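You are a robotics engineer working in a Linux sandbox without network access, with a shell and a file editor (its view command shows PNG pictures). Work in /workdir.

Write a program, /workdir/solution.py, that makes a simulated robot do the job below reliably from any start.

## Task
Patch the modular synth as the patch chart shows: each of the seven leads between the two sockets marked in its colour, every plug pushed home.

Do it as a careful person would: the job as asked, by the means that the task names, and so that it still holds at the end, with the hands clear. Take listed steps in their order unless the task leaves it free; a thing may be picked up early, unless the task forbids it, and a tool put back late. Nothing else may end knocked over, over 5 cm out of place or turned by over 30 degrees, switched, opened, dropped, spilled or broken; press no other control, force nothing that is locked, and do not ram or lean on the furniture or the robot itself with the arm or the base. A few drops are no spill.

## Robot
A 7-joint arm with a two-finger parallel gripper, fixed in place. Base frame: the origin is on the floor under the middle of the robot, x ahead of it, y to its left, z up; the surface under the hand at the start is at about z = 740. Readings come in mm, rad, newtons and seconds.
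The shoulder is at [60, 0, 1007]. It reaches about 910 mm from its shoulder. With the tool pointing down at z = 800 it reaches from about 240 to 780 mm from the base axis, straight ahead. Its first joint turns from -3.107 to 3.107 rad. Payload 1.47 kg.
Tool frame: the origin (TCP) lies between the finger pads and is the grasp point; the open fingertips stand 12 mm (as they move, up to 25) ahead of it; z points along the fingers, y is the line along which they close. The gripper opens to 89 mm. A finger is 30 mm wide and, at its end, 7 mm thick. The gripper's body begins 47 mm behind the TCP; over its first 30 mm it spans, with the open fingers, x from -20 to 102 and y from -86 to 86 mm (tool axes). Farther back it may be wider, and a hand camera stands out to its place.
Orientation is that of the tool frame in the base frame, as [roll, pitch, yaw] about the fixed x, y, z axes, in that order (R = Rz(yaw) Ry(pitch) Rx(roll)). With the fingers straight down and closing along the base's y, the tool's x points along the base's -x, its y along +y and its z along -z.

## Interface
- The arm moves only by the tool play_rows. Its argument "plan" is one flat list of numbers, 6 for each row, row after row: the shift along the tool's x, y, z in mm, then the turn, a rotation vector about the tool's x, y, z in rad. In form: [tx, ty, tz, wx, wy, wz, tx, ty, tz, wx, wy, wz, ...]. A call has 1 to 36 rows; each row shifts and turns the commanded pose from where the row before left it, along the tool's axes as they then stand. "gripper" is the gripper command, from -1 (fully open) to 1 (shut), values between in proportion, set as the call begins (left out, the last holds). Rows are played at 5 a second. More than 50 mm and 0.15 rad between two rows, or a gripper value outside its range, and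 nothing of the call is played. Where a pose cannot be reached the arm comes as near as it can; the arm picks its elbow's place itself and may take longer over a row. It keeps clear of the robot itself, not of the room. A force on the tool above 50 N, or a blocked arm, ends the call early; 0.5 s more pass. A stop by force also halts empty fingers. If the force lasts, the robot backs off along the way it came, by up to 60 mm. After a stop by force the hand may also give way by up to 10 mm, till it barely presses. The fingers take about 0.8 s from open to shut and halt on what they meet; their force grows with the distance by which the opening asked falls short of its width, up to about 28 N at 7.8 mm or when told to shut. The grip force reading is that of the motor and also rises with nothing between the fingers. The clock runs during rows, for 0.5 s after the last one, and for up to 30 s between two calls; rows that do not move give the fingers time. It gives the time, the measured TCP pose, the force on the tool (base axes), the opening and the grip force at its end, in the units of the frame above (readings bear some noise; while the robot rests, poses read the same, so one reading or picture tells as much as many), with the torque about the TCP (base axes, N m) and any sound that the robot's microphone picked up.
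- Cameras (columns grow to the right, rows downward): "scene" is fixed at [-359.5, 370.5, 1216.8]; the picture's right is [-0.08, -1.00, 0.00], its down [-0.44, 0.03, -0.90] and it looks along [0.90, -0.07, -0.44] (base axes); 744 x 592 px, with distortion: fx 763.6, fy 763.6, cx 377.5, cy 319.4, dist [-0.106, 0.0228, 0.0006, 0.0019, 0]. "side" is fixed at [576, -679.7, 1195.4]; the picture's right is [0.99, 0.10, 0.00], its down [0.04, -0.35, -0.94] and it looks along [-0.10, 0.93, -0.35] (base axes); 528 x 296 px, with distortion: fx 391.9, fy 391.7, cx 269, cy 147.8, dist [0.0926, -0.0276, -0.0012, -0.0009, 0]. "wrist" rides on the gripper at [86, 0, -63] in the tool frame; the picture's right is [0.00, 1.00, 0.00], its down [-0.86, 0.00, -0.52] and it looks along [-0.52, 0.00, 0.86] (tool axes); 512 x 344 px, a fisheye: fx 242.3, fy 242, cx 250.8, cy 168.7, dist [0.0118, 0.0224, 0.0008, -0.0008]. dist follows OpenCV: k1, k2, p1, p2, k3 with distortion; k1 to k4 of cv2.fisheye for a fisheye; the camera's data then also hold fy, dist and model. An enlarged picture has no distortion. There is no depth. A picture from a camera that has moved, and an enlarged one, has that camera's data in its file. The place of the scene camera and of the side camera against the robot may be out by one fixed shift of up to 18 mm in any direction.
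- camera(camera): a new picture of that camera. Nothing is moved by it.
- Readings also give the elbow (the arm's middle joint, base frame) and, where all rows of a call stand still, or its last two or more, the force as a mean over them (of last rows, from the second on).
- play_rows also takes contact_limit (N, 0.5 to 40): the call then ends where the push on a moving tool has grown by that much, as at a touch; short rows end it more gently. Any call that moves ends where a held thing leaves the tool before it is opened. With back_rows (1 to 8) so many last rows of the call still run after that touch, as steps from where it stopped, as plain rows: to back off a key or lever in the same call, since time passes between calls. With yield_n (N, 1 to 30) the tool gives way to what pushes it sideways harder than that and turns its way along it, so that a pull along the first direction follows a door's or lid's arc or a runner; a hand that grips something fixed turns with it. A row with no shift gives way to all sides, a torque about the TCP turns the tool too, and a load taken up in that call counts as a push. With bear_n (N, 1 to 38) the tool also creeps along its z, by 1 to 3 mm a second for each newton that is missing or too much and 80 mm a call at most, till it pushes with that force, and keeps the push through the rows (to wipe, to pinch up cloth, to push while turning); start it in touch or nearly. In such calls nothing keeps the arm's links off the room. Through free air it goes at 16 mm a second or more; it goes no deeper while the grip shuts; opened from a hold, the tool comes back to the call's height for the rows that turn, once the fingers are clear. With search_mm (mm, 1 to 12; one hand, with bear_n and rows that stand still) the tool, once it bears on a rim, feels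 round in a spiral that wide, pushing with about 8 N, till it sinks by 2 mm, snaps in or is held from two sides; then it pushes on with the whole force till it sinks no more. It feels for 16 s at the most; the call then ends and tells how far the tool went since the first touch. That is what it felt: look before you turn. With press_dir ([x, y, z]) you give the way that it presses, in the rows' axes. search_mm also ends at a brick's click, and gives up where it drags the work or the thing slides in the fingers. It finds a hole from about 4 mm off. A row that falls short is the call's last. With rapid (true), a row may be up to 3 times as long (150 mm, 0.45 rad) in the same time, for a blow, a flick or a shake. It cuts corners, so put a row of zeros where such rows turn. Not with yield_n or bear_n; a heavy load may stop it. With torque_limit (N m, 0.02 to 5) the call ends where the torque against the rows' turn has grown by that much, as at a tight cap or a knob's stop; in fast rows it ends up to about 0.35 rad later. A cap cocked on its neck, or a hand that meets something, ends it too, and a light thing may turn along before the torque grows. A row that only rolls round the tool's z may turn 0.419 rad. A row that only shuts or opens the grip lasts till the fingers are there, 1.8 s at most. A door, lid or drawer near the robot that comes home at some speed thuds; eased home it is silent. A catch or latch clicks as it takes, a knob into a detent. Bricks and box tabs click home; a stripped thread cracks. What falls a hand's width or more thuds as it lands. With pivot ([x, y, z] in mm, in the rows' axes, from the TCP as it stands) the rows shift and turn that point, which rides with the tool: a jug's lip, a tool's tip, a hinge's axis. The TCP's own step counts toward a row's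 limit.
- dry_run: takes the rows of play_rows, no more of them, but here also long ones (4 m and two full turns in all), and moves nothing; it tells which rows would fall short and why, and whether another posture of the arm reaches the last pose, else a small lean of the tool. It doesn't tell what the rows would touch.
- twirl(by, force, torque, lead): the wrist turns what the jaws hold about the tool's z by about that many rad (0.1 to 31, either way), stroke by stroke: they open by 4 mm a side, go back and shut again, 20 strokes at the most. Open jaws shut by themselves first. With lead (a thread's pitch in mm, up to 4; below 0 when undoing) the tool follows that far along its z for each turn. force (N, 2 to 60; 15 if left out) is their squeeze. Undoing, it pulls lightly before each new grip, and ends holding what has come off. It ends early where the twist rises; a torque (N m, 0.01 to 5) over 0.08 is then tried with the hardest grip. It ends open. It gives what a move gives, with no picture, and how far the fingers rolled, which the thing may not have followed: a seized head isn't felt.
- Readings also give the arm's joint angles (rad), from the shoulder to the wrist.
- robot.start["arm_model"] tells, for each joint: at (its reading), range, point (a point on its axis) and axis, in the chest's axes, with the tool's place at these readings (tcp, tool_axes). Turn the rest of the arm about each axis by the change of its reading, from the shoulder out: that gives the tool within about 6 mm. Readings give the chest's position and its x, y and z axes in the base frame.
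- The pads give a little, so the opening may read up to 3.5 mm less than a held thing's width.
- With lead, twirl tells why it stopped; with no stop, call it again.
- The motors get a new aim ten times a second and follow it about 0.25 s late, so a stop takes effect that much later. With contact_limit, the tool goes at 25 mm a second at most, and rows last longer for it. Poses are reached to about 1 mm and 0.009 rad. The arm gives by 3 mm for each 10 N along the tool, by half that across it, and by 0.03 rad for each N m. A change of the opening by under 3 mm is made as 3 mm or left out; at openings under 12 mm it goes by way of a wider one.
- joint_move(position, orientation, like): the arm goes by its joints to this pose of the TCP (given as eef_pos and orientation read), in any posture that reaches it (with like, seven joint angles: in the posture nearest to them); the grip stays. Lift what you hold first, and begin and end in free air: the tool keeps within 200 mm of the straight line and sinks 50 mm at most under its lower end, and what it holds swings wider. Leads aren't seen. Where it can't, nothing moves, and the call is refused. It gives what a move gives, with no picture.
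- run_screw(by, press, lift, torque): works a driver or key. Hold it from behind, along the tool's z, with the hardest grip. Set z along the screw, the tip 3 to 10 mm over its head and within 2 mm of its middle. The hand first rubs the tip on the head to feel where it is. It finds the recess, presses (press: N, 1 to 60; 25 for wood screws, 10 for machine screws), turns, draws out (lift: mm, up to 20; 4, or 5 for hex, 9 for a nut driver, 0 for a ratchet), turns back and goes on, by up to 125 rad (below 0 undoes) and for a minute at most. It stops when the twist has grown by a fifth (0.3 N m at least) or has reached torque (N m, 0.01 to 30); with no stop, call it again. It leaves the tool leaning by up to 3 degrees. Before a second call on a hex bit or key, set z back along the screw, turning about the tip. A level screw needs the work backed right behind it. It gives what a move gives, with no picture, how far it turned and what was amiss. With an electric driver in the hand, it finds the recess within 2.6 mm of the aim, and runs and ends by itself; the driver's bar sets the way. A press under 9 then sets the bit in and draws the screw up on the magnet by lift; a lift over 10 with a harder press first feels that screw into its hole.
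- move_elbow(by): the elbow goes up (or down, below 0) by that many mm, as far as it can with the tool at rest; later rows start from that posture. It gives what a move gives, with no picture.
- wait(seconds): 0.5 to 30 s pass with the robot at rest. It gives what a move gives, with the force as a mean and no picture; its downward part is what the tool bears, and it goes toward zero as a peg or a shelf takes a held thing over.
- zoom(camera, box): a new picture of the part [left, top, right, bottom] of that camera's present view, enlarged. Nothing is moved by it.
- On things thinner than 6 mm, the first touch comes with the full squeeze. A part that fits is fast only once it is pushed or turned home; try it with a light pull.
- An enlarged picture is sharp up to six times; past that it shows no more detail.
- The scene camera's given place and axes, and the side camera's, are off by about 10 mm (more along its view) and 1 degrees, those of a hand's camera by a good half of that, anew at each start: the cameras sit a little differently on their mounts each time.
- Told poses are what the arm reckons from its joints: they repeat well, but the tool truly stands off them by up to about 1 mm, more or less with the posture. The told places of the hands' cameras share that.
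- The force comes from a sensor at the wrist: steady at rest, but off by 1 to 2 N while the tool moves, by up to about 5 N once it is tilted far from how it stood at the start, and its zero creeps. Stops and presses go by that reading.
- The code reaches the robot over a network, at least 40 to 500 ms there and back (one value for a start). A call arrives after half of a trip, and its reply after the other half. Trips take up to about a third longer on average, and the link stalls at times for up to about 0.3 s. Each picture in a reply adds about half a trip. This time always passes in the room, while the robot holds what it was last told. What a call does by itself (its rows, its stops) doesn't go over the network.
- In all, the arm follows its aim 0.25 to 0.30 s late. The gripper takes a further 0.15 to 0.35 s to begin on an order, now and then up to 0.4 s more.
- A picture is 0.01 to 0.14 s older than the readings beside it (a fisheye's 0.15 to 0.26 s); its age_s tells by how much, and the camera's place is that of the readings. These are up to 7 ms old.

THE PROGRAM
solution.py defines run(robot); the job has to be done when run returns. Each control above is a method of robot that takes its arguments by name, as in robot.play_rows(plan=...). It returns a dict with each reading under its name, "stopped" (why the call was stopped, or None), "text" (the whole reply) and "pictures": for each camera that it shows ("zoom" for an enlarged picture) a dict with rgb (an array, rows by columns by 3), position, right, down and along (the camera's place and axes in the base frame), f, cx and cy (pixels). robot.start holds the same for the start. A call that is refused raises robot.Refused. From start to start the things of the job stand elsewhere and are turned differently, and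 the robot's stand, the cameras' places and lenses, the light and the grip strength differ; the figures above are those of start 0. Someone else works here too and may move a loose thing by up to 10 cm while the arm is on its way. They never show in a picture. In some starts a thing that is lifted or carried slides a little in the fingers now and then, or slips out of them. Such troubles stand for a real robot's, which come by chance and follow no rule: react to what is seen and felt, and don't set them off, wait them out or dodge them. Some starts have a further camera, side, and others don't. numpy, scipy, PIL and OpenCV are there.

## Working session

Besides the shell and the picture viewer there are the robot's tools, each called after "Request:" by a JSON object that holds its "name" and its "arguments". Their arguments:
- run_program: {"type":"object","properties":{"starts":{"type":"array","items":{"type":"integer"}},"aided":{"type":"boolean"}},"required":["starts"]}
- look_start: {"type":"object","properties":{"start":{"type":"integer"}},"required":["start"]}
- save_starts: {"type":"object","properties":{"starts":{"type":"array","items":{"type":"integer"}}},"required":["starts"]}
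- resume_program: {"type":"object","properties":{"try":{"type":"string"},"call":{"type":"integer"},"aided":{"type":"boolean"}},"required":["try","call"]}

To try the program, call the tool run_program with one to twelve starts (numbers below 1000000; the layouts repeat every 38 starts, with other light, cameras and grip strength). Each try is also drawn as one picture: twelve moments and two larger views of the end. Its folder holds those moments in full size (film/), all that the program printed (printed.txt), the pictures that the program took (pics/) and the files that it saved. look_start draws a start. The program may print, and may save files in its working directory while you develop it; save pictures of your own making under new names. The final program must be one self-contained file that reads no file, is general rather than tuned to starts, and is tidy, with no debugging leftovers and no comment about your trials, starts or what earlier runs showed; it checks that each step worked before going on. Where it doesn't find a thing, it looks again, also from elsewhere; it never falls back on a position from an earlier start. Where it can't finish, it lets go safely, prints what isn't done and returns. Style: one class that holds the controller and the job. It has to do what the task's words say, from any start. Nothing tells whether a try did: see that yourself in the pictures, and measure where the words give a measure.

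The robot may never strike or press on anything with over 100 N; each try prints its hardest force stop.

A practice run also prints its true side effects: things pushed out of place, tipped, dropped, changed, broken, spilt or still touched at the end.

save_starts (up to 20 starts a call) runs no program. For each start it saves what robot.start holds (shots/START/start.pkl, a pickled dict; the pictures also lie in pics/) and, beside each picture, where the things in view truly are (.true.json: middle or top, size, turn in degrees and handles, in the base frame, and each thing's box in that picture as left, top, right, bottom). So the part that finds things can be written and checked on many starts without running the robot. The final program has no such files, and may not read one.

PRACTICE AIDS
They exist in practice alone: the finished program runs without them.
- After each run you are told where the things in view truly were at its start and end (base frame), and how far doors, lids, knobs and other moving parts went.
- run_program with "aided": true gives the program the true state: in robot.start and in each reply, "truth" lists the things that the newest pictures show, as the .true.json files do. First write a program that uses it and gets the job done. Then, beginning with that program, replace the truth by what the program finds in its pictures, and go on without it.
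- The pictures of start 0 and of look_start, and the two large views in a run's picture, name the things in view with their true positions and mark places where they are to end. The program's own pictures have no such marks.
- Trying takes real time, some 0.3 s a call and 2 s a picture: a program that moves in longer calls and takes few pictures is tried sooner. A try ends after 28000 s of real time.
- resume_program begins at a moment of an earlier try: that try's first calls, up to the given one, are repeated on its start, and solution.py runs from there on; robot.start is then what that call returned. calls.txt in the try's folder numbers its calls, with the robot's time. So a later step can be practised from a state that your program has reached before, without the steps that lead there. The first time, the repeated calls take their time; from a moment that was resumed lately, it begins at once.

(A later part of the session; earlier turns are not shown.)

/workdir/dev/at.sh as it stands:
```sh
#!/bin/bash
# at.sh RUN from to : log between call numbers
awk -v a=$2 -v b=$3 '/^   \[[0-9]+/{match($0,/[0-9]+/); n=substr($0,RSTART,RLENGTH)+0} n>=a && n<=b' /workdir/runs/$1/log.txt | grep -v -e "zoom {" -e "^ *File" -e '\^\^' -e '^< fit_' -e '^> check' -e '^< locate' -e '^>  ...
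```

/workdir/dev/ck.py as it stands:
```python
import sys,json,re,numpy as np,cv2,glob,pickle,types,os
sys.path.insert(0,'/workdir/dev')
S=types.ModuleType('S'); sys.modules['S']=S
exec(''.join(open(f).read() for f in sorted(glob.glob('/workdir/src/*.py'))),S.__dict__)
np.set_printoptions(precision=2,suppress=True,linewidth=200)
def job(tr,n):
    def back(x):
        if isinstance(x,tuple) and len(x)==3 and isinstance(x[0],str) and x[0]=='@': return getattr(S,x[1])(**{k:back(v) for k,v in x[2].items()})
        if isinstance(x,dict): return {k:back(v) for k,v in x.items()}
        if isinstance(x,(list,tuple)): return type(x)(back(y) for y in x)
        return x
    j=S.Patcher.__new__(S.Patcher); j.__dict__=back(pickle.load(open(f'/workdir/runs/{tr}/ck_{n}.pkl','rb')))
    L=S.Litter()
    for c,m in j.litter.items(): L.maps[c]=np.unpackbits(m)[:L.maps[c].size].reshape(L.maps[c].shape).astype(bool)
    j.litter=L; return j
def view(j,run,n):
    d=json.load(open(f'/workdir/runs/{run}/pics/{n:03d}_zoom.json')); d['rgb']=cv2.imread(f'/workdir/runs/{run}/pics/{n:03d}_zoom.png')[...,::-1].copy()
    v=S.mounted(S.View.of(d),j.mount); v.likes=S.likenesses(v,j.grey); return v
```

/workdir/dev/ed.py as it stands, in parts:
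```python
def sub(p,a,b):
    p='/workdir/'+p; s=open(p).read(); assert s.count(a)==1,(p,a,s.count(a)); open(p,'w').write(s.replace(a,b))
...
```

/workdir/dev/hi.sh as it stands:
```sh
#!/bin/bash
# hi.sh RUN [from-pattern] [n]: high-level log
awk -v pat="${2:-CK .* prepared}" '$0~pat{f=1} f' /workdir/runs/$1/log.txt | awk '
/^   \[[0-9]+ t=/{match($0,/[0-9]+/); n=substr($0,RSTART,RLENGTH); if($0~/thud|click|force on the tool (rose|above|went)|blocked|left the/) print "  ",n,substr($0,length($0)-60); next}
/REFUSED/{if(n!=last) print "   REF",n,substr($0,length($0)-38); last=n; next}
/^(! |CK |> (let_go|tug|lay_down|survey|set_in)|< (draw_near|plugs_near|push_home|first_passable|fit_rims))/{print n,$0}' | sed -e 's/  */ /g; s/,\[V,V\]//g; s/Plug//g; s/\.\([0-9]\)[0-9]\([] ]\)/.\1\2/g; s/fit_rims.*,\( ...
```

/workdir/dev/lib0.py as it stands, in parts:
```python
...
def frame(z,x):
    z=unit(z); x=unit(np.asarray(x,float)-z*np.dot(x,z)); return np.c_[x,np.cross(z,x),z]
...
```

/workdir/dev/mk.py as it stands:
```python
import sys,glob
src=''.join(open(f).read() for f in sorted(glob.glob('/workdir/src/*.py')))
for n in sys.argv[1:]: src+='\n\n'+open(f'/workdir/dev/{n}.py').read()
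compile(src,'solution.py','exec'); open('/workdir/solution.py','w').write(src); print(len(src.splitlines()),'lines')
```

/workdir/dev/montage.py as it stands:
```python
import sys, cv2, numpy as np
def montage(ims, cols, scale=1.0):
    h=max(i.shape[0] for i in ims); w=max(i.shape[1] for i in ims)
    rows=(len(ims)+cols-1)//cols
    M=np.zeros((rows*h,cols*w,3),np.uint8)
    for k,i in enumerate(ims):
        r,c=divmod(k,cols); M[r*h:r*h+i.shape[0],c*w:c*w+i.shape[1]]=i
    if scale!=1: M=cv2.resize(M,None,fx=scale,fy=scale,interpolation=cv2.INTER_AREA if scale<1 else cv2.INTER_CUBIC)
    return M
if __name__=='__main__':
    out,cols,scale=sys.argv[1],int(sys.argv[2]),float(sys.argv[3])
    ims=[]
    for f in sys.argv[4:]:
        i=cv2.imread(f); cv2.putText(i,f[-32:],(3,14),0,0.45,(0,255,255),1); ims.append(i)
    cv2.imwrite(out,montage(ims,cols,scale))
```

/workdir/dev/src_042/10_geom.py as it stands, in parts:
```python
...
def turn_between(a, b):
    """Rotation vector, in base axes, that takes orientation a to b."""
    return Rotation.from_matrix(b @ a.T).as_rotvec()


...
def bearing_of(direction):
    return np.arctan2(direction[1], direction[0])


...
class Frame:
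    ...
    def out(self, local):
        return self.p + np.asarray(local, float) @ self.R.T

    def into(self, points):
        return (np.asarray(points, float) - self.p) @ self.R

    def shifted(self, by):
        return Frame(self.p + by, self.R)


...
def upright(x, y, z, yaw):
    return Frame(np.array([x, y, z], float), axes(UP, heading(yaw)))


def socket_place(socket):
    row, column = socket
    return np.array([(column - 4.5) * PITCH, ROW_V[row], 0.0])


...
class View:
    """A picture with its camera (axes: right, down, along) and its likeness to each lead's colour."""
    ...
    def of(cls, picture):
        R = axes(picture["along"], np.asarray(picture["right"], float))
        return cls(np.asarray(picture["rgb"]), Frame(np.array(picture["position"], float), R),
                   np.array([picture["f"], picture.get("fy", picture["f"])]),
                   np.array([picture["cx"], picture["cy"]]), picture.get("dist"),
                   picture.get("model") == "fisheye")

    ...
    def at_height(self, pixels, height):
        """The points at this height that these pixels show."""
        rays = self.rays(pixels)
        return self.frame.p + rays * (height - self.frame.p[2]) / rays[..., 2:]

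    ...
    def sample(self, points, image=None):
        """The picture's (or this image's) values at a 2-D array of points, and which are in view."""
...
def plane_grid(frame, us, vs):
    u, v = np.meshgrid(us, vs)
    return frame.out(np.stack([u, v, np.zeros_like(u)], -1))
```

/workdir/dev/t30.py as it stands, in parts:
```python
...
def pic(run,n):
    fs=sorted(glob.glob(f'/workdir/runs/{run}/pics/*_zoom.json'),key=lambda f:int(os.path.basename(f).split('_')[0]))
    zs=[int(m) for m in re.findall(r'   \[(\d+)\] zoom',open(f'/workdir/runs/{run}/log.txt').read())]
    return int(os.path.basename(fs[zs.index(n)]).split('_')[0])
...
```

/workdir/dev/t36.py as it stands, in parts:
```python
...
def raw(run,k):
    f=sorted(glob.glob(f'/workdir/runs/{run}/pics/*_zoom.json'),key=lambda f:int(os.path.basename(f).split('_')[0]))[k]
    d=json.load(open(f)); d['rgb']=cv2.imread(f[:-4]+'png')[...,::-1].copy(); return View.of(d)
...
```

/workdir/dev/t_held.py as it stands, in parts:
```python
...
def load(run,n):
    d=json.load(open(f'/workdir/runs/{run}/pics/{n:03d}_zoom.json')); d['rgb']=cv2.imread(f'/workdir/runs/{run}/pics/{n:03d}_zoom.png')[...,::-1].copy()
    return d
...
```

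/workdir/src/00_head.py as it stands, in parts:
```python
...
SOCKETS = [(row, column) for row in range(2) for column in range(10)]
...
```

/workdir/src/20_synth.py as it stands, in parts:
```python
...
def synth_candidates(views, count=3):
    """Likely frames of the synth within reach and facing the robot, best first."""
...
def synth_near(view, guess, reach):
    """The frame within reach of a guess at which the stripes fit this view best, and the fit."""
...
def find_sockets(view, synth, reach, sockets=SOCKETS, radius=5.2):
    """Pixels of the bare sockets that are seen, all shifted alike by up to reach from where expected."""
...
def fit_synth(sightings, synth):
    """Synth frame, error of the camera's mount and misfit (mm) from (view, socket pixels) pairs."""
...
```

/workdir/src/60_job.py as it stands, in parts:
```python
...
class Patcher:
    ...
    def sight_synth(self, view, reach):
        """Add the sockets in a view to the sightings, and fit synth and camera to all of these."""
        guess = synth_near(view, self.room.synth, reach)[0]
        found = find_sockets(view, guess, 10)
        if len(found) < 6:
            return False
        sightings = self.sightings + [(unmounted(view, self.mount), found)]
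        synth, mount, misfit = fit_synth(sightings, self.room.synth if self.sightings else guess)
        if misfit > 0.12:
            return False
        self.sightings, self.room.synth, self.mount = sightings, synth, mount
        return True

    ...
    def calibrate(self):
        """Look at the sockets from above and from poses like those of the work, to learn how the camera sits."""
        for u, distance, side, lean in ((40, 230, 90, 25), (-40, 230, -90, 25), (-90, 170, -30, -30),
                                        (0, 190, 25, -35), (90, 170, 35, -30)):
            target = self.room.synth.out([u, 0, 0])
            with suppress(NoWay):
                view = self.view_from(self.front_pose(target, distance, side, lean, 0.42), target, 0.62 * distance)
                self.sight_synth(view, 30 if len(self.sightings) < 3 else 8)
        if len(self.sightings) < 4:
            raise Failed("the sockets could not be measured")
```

```bash
cd /workdir/dev; cat > t37.py <<'E'
from t36 import *
def f(run):
    cks=sorted(int(x.split('_')[-1][:-4]) for x in glob.glob(f'/workdir/runs/{run}/ck_*.pkl')); j=job(run,cks[0]); v=raw(run,0)
    vs=[]
    for n in ('scene','wrist'):
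        d=json.load(open(f'/workdir/runs/{run}/pics/000_{n}.json')); d['rgb']=cv2.imread(f'/workdir/runs/{run}/pics/000_{n}.png')[...,::-1].copy(); vs.append(View.of(d))
    c=synth_candidates(vs,2); out=f'{run} cand {j.room.synth.into(c[0].p)[:2].round(0)}'
    for cand,reach in ((c[0],60),(c[0],120),(c[1],120)):
        g,sc=synth_near(v,cand,reach); out+=f' | {sc:.2f} {j.room.synth.into(g.p)[:2].round(0)} {np.degrees(turn_between(j.room.synth.R,g.R)[2]):.1f}'
        if cand is c[0]:
          for r in (10,16):
            fo=find_sockets(v,g,r); out+=f' n{len(fo)}'+(f'/{fit_synth([(v,fo)],g)[2]:.2f}' if len(fo)>3 else '')
    return out
if __name__=='__main__':
    with Pool(2) as p: print('\n'.join(p.map(f,'044_start23 040_start6 040_start11 040_start1 042_start21 044_start18 044_start26 043_start15'.split())))
E
python3 t37.py
```

```text
044_start23 cand [122.  -4.] | 0.61 [95.  1.] -0.6 n0 n0 | 0.61 [95.  1.] -0.6 n0 n0 | 0.61 [95.  0.] -0.6
040_start6 cand [-23.   3.] | 0.61 [-4. -4.] 0.8 n10/0.03 n10/0.03 | 0.61 [-4. -4.] -0.7 n10/0.03 n10/0.03 | 0.61 [-4. -2.] -0.7
040_start11 cand [14. -6.] | 0.63 [-3.  5.] -0.0 n12/0.02 n13/0.02 | 0.62 [-3.  5.] 1.5 n10/0.02 n10/0.02 | 0.52 [ 4. -5.] 4.5
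040_start1 cand [12.  3.] | 0.59 [-1.  5.] 0.3 n13/0.03 n14/0.03 | 0.59 [-1.  5.] 0.3 n13/0.03 n14/0.03 | 0.59 [-1.  6.] 0.3
042_start21 cand [-2. -9.] | 0.67 [-4.  1.] -0.1 n14/0.02 n16/0.03 | 0.66 [-4. -1.] -1.6 n10/0.02 n14/0.02 | 0.66 [-5. -1.] -1.6
044_start18 cand [14.  8.] | 0.64 [-7.  3.] -0.8 n14/0.02 n17/0.02 | 0.64 [-7.  3.] -0.8 n14/0.02 n17/0.02 | 0.43 [  6. -17.] 11.2
044_start26 cand [  6. -26.] | 0.67 [3. 6.] -0.7 n16/0.02 n18/0.01 | 0.67 [3. 9.] 0.8 n14/0.02 n15/0.02 | 0.50 [12. -9.] 6.8
043_start15 cand [ 2. -7.] | 0.65 [ 3. -3.] 0.7 n16/0.03 n17/0.03 | 0.65 [ 3. -3.] 0.7 n16/0.03 n17/0.03 | 0.65 [ 3. -2.] 0.7
```

```bash
cd /workdir/dev; cat > t38.py <<'E'
from t36 import *
run='044_start23'; j=job(run,40); v=raw(run,0); s=j.room.synth.shifted(105*j.room.synth.R[:,0])
ims=[]
for g in (upright(*s.out([-10,1,0]),bearing_of(s.R[:,0])+np.radians(d)) for d in (-0.6,0.3)):
    rgb,_=v.sample(plane_grid(g,np.arange(-190,190,0.3),np.arange(45,-45,-0.3))); im=rgb.astype(np.uint8).copy()
    for so in SOCKETS:
        p=socket_place(so); cv2.drawMarker(im,(int((p[0]+190)/.3),int((45-p[1])/.3)),(255,0,0),0,8)
    fo=find_sockets(v,g,10)
    for so,px in fo.items():
        p=g.into(v.at_height(px,g.p[2])); cv2.circle(im,(int((p[0]+190)/.3),int((45-p[1])/.3)),18,(0,255,0))
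    ims.append(im)
cv2.imwrite('/tmp/m105.png',np.vstack(ims)[...,::-1])
E
python3 t38.py
```

```text
(no output)
```

View /tmp/m105.png

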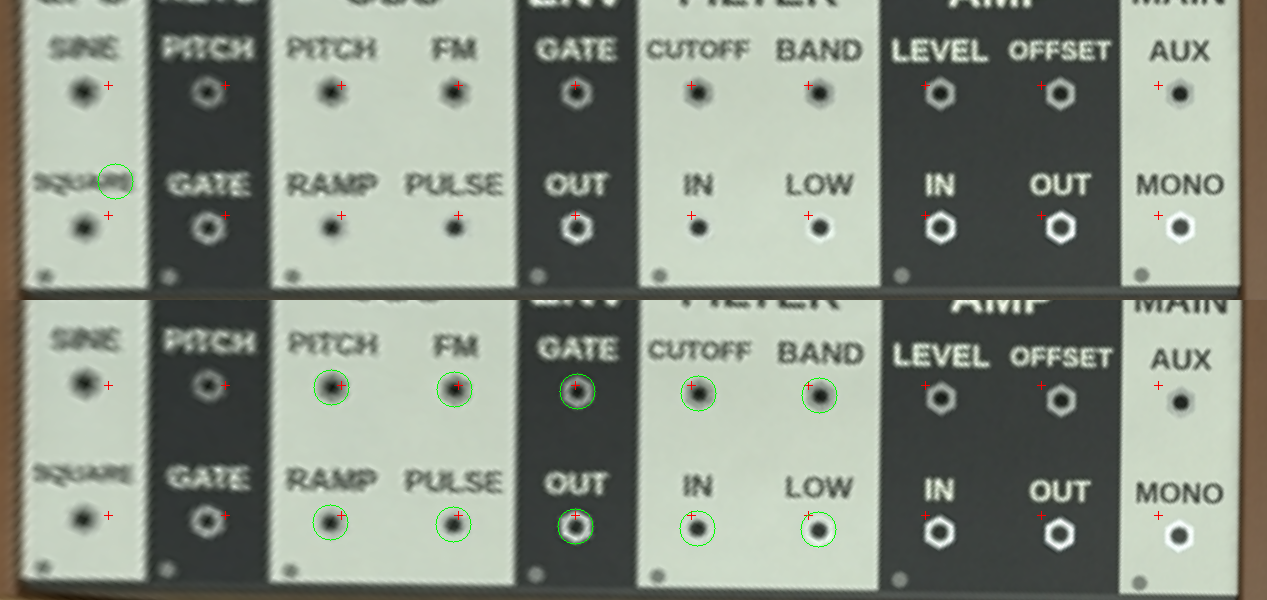

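```bash
cd /workdir; cat > /tmp/p9.py <<'E'
import sys; sys.path.insert(0,'/workdir/dev')
from ed import *
sub('src/60_job.py','''        guess = synth_near(view, self.room.synth, reach)[0]
        found = find_sockets(view, guess, 10)
        if len(found) < 6:
            return False
''','''        guess, fit = synth_near(view, self.room.synth, reach)
        found = max((find_sockets(view, guess.shifted(share * (guess.p - view.frame.p)), 10)
                     for share in (0, -0.025, 0.025, -0.05, 0.05)), key=len)
        if len(found) < 6 or (fit < 0.48 and not self.sightings):
            return False
''')
sub('src/60_job.py','''        if len(self.sightings) < 4:
''','''        if len(self.sightings) < 4 or not {0, 9} <= {column for _, found in self.sightings for _, column in found}:
''')
E
python3 /tmp/p9.py; cd dev; cat > t39.py <<'E'
from t36 import *
def f(run):
    cks=sorted(int(x.split('_')[-1][:-4]) for x in glob.glob(f'/workdir/runs/{run}/ck_*.pkl')); j=job(run,cks[0]); v=raw(run,0)
    vs=[]
    for n in ('scene','wrist'):
        d=json.load(open(f'/workdir/runs/{run}/pics/000_{n}.json')); d['rgb']=cv2.imread(f'/workdir/runs/{run}/pics/000_{n}.png')[...,::-1].copy(); vs.append(View.of(d))
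    true=j.room.synth; out=run
    for c in synth_candidates(vs,2):
        j.room.synth=c; j.sightings=[]; j.mount=np.zeros(6); ok=j.sight_synth(v,60)
        out+=f' | {true.into(c.p)[:2].round(0)} {ok}'+(f' n{len(j.sightings[0][1])} {true.into(j.room.synth.p)[:2].round(0)}' if ok else '')
    return out
if __name__=='__main__':
    with Pool(2) as p: print('\n'.join(p.map(f,sorted(os.path.basename(r) for r in glob.glob('/workdir/runs/04[0234]_*')))))
E
python3 t39.py
```

```text
040_start1 | [12.  3.] True n20 [-5.  9.] | [118.   4.] False
040_start10 | [ 6. -9.] True n20 [3. 1.] | [112. -16.] False
040_start11 | [14. -6.] True n20 [2. 1.] | [124. -15.] False
040_start2 | [-5.  2.] True n20 [-2.  4.] | [105.  -4.] False
040_start5 | [ 13. -21.] True n20 [-1. -8.] | [118. -22.] False
040_start6 | [-23.   3.] True n19 [-1. -7.] | [93. -1.] False
040_start7 | [ 12. -12.] True n20 [2. 1.] | [129.  -2.] False
040_start9 | [-7. -2.] True n20 [-2. -6.] | [ -5. -82.] False
042_start12 | [-13. -16.] True n20 [-11.   3.] | [ 97. -15.] False
042_start13 | [ 0. -4.] True n20 [ 0. -3.] | [103.  -5.] False
042_start16 | [11. -4.] True n20 [ 8. -6.] | [117.  -3.] False
042_start21 | [-2. -9.] True n20 [-0. -2.] | [ -5. -89.] True n6 [ -0. -43.]
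042_start24 | [ 1. 11.] True n20 [-0. 10.] | [106.  -1.] False
042_start9 | [-7. -2.] True n20 [-2. -6.] | [ -6. -82.] False
043_start15 | [ 2. -7.] True n17 [ 1. -0.] | [119.  -9.] False
043_start16 | [11. -4.] True n20 [ 8. -6.] | [117.  -3.] False
043_start17 | [ 16. -26.] True n20 [ 2. -7.] | [125. -29.] False
043_start24 | [ 1. 11.] True n20 [ 0. 10.] | [106.  -1.] False
044_start18 | [14.  8.] True n20 [-8.  8.] | [124.   2.] False
044_start19 | [15. -4.] True n19 [-2. -2.] | [121.  -7.] False
044_start20 | [-3.  9.] True n20 [-0.  1.] | [107.   2.] False
044_start22 | [-3.  2.] True n20 [-3. -1.] | [121.  -4.] False
044_start23 | [122.  -4.] True n20 [106.  -5.] | [11.  7.] False
044_start25 | [15. -1.] True n20 [ 3. -3.] | [-91.   0.] False
044_start26 | [  6. -26.] True n20 [4. 4.] | [131. -19.] False
044_start27 | [-19.  -5.] True n20 [5. 2.] | [105.   2.] False
```

```bash
cd /workdir; python3 - <<'E'
import sys; sys.path.insert(0,'/workdir/dev')
from ed import *
sub('src/60_job.py','''        if len(found) < 6 or (fit < 0.48 and not self.sightings):''','''        if len(found) < 6 or (not self.sightings and (len(found) < 12 or fit < 0.48)):''')
E
dev/hi.sh 044_start26 'CK .* orange' 24; n=$(grep -n "did not find its socket" runs/044_start26/log.txt | head -1 | cut -d: -f1); awk -v n=$n 'NR<n && NR>n-175' runs/044_start26/log.txt | grep "check_held True\|check_held False\|find_socket \[\|contact_limit': 8" | cut -c1-130 | tail -26;  ls runs/044_start26 | grep "^n_"
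```

```text
 CK 693 orange
701 < plugs_near [[([265.1 402.7 745.3],[ 0.8 -0.4 -0. ])],[([244.5 363.9 745.3],[ 0.8 -0.4 -0. ])]]
703 < draw_near [([265.1 402.7 745.3],[ 0.8 -0.4 -0. ]),Grip(75,-1,28,0)]
   rims 0.8
727 > set_in white [0,9] 1.40
   rims 2.0 1.9 1.8
745 < push_home True
755 < plugs_near [[([430.2 129.2 747. ],[-0.8 -0.2 -0.4])]]
757 < draw_near [([430.2 129.2 747. ],[-0.8 -0.2 -0.4]),Grip(75,-1,28,0)]
   rims 0.7
 REF 769 ng [-0.3 0.1 0.1 2.7 -1. -0.7 -0.2]
773 > set_in white [0,8] 0.88
   rims 1.0 0.9 0.9 1.1 1.2 1.2 1.1 1.2 1.2 1.2 1.1 1.1
847 ! set_in Failed: the white plug did not find its socket
847 ! plug_in Failed: the white plug did not find its socket
847 > let_go white
850 > lay_down white
 REF 852 ng [ 0.2 -0.3 0.2 2.6 -0.3 0.5 0.1]
874 < plugs_near [[([386.0 136.4 745.4],[-0.9 0.2 -0.0])]]
877 < draw_near [([386.0 136.4 745.4],[-0.9 0.2 -0.0]),Grip(75,-1,28,0)]
   rims 1.1
893 > set_in white [0,8] 0.88
   rims 1.9 1.9 2.1 2.1
917 < push_home True
< check_held True held Plug([-12.16  -0.04  27.09],[-0.98 -0.    0.21])
< check_held True held Plug([-11.28  -0.28  26.39],[-0.97 -0.01  0.23])
> find_socket [0,8]
< find_socket [563.47 165.32 793.13]
< check_held True held Plug([-10.26  -0.45  25.48],[-0.99 -0.02  0.16])
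   [782 t=1218.9] play_rows 16 {'contact_limit': 8} p=[549.2, 147.2, 825.8] F=[-0.4, -0.8, 0.7] w=10.2 q=[-0.4, 0.9, 0.2, 2.3, -1.
< check_held True held Plug([-10.74  -0.32  25.98],[-0.97 -0.04  0.23])
   [789 t=1228.5] play_rows 11 {'contact_limit': 8} p=[546.9, 146.0, 826.8] F=[0.1, -1.0, 1.2] w=10.2 q=[-0.4, 0.9, 0.2, 2.3, -1.1
< check_held True held Plug([-14.4   -0.27  28.73],[-0.98 -0.02  0.19])
   [796 t=1238.3] play_rows 10 {'contact_limit': 8} p=[547.0, 145.9, 825.9] F=[-0.5, -1.2, 0.9] w=10.2 q=[-0.4, 0.9, 0.2, 2.3, -1.
< check_held True held Plug([-14.96  -0.43  29.07],[-0.98 -0.04  0.19])
   [803 t=1248.0] play_rows 10 {'contact_limit': 8} p=[547.6, 145.6, 825.4] F=[-0.2, -0.9, 0.9] w=10.2 q=[-0.4, 0.9, 0.2, 2.3, -1.
< check_held True held Plug([-15.5   -0.35  29.59],[-0.98 -0.03  0.2 ])
   [810 t=1257.8] play_rows 10 {'contact_limit': 8} p=[547.9, 146.9, 826.1] F=[-0.3, -1.1, 1.2] w=10.2 q=[-0.4, 0.9, 0.2, 2.3, -1.
< check_held True held Plug([-14.87  -0.24  29.07],[-0.98 -0.02  0.2 ])
   [817 t=1267.8] play_rows 10 {'contact_limit': 8} p=[547.6, 144.3, 825.8] F=[-0.2, -0.9, 0.2] w=10.2 q=[-0.4, 0.9, 0.2, 2.3, -1.
< check_held True held Plug([-14.87  -0.33  29.05],[-0.98 -0.02  0.19])
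   [824 t=1277.3] play_rows 10 {'contact_limit': 8} p=[545.0, 144.5, 825.3] F=[-0.3, -1.5, 0.6] w=10.2 q=[-0.4, 0.9, 0.2, 2.3, -1.
< check_held True held Plug([-14.76  -0.26  28.96],[-0.99 -0.02  0.15])
   [831 t=1286.9] play_rows 10 {'contact_limit': 8} p=[546.0, 146.0, 825.4] F=[-0.3, -1.2, 1.0] w=10.2 q=[-0.4, 0.9, 0.2, 2.3, -1.
< check_held True held Plug([-14.98  -0.2   29.07],[-0.98 -0.02  0.19])
   [838 t=1296.7] play_rows 10 {'contact_limit': 8} p=[549.3, 146.2, 825.7] F=[-0.1, -0.8, 1.2] w=10.2 q=[-0.4, 0.9, 0.2, 2.3, -1.
< check_held True held Plug([-15.    -0.19  29.22],[-0.98 -0.02  0.2 ])
   [845 t=1306.4] play_rows 10 {'contact_limit': 8} p=[546.0, 145.5, 825.8] F=[-0.1, -0.9, 1.0] w=10.2 q=[-0.4, 0.9, 0.2, 2.3, -1.
< check_held True held Plug([-14.96  -0.25  29.18],[-0.98 -0.02  0.2 ])
n_0848_f_set_in.jpg
n_0849_w_set_in.jpg
```

```bash
cd /workdir; r=runs/044_start26; fs=$(cd dev; python3 -c "
from t30 import *
print(' '.join('$r/pics/%03d_zoom.png'%pic('044_start26',n) for n in (774,776,777,783,797)))"); python3 dev/montage.py /tmp/m106.png 3 0.75 $fs $r/n_0848_f_set_in.jpg; dev/at.sh 044_start26 773 790 | cut -c1-120
```

```text
 [773] r 4 p=[549.2 148.0 847.0] F=[-0.3 -1.0 -0.2] w=10.2 
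< bring [[0,8],0.88]
> set_in white [0,8] 0.88
< check_held True held Plug([-11.28 -0.28 26.39],[-0.97 -0.01 0.23])
 [775] r 3 p=[549.0 147.2 835.3] F=[-0.1 -0.9 -0.3] w=10.2 
> find_socket [0,8]
< find_socket [563.47 165.32 793.13]
< check_held True held Plug([-10.26 -0.45 25.48],[-0.99 -0.02 0.16])
 [778] r 3 p=[549.3 147.2 825.6] F=[-0.4 -1.4 2.6] w=10.2 
 [779] r 3 p=[549.3 147.1 825.6] F=[-1.0 -1.7 4.5] w=10.2 
 [780] r 3 p=[549.1 147.2 825.5] F=[0.0 -2.8 6.3] w=10.2 
 [781] r 8 {lim: 3.0} p=[549.1 147.2 825.7] F=[-0.3 -1.1 1.0] w=10.2 STOP3
 [782] r 16 {lim: 8} p=[549.2 147.2 825.8] F=[-0.4 -0.8 0.7] w=10.2 STOP5
< check_held True held Plug([-10.74 -0.32 25.98],[-0.97 -0.04 0.23])
 [784] r 1 p=[549.2 148.3 829.6] F=[-0.1 -0.9 -0.6] w=10.2 
 [785] r 3 p=[546.7 146.4 831.5] F=[-0.2 -0.8 -0.3] w=10.2 
 [786] r 3 p=[547.9 146.4 830.4] F=[-0.1 -0.9 -0.5] w=10.2 
 [787] r 3 p=[546.6 146.2 830.2] F=[0.0 -0.9 -0.4] w=10.2 
 [788] r 8 {lim: 3.0} p=[546.8 146.2 826.7] F=[-0.2 -1.1 0.3] w=10.2 STOP7
 [789] r 11 {lim: 8} p=[546.9 146.0 826.8] F=[0.1 -1.0 1.2] w=10.2 STOP6
< check_held True held Plug([-14.4 -0.27 28.73],[-0.98 -0.02 0.19])
```

View /tmp/m106.png

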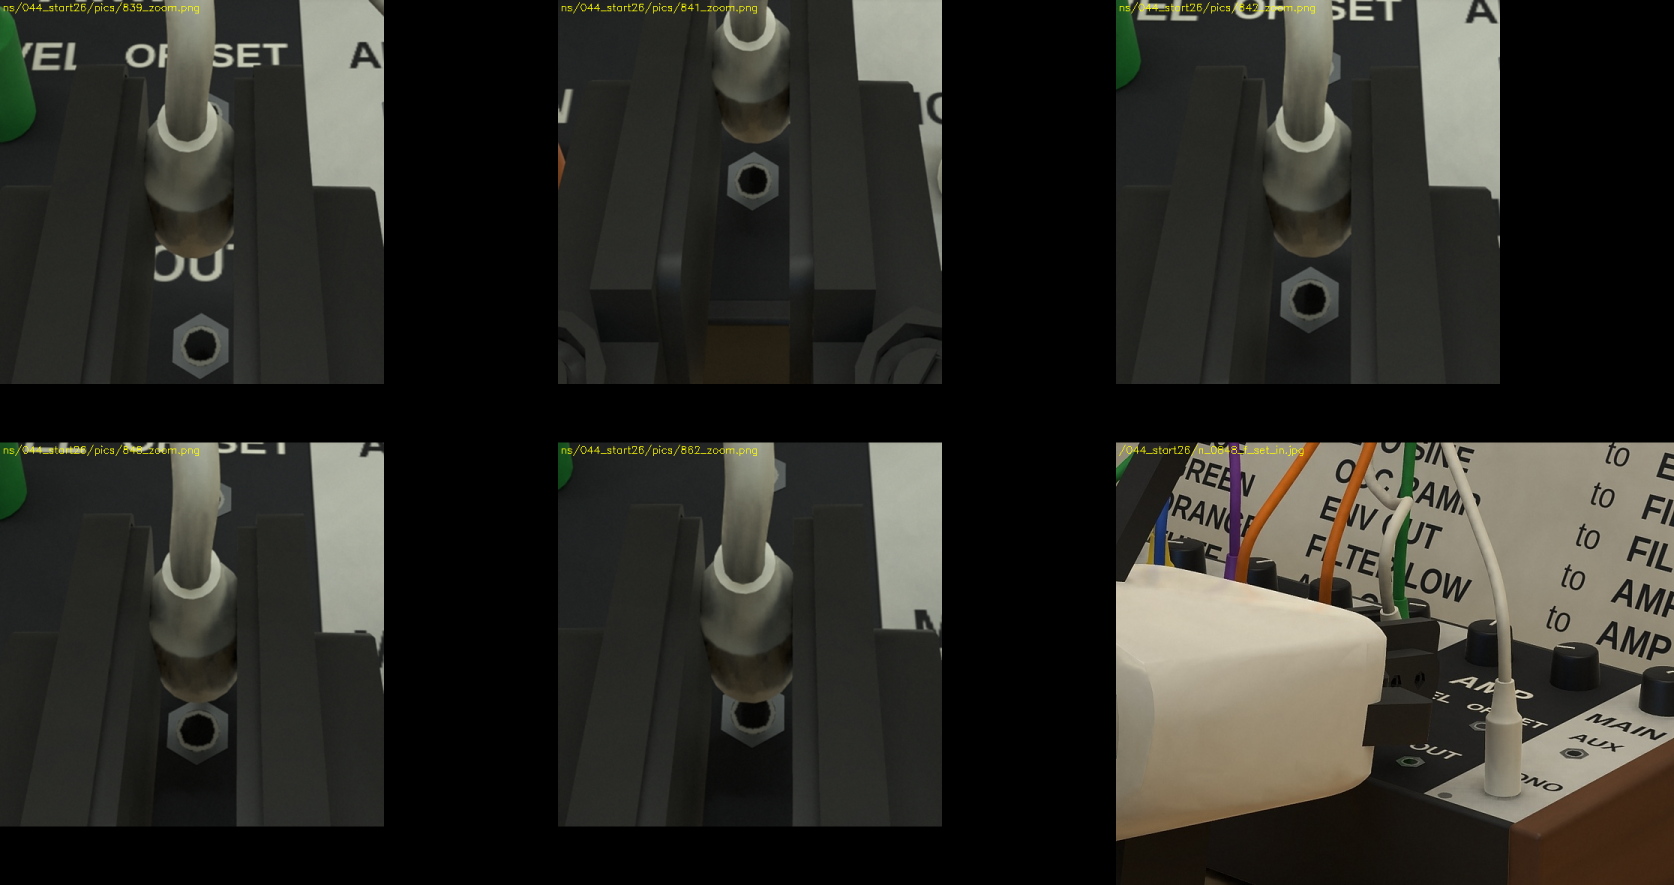

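```bash
cd /workdir; python3 dev/mk.py rec e6
```

```text
2243 lines
```

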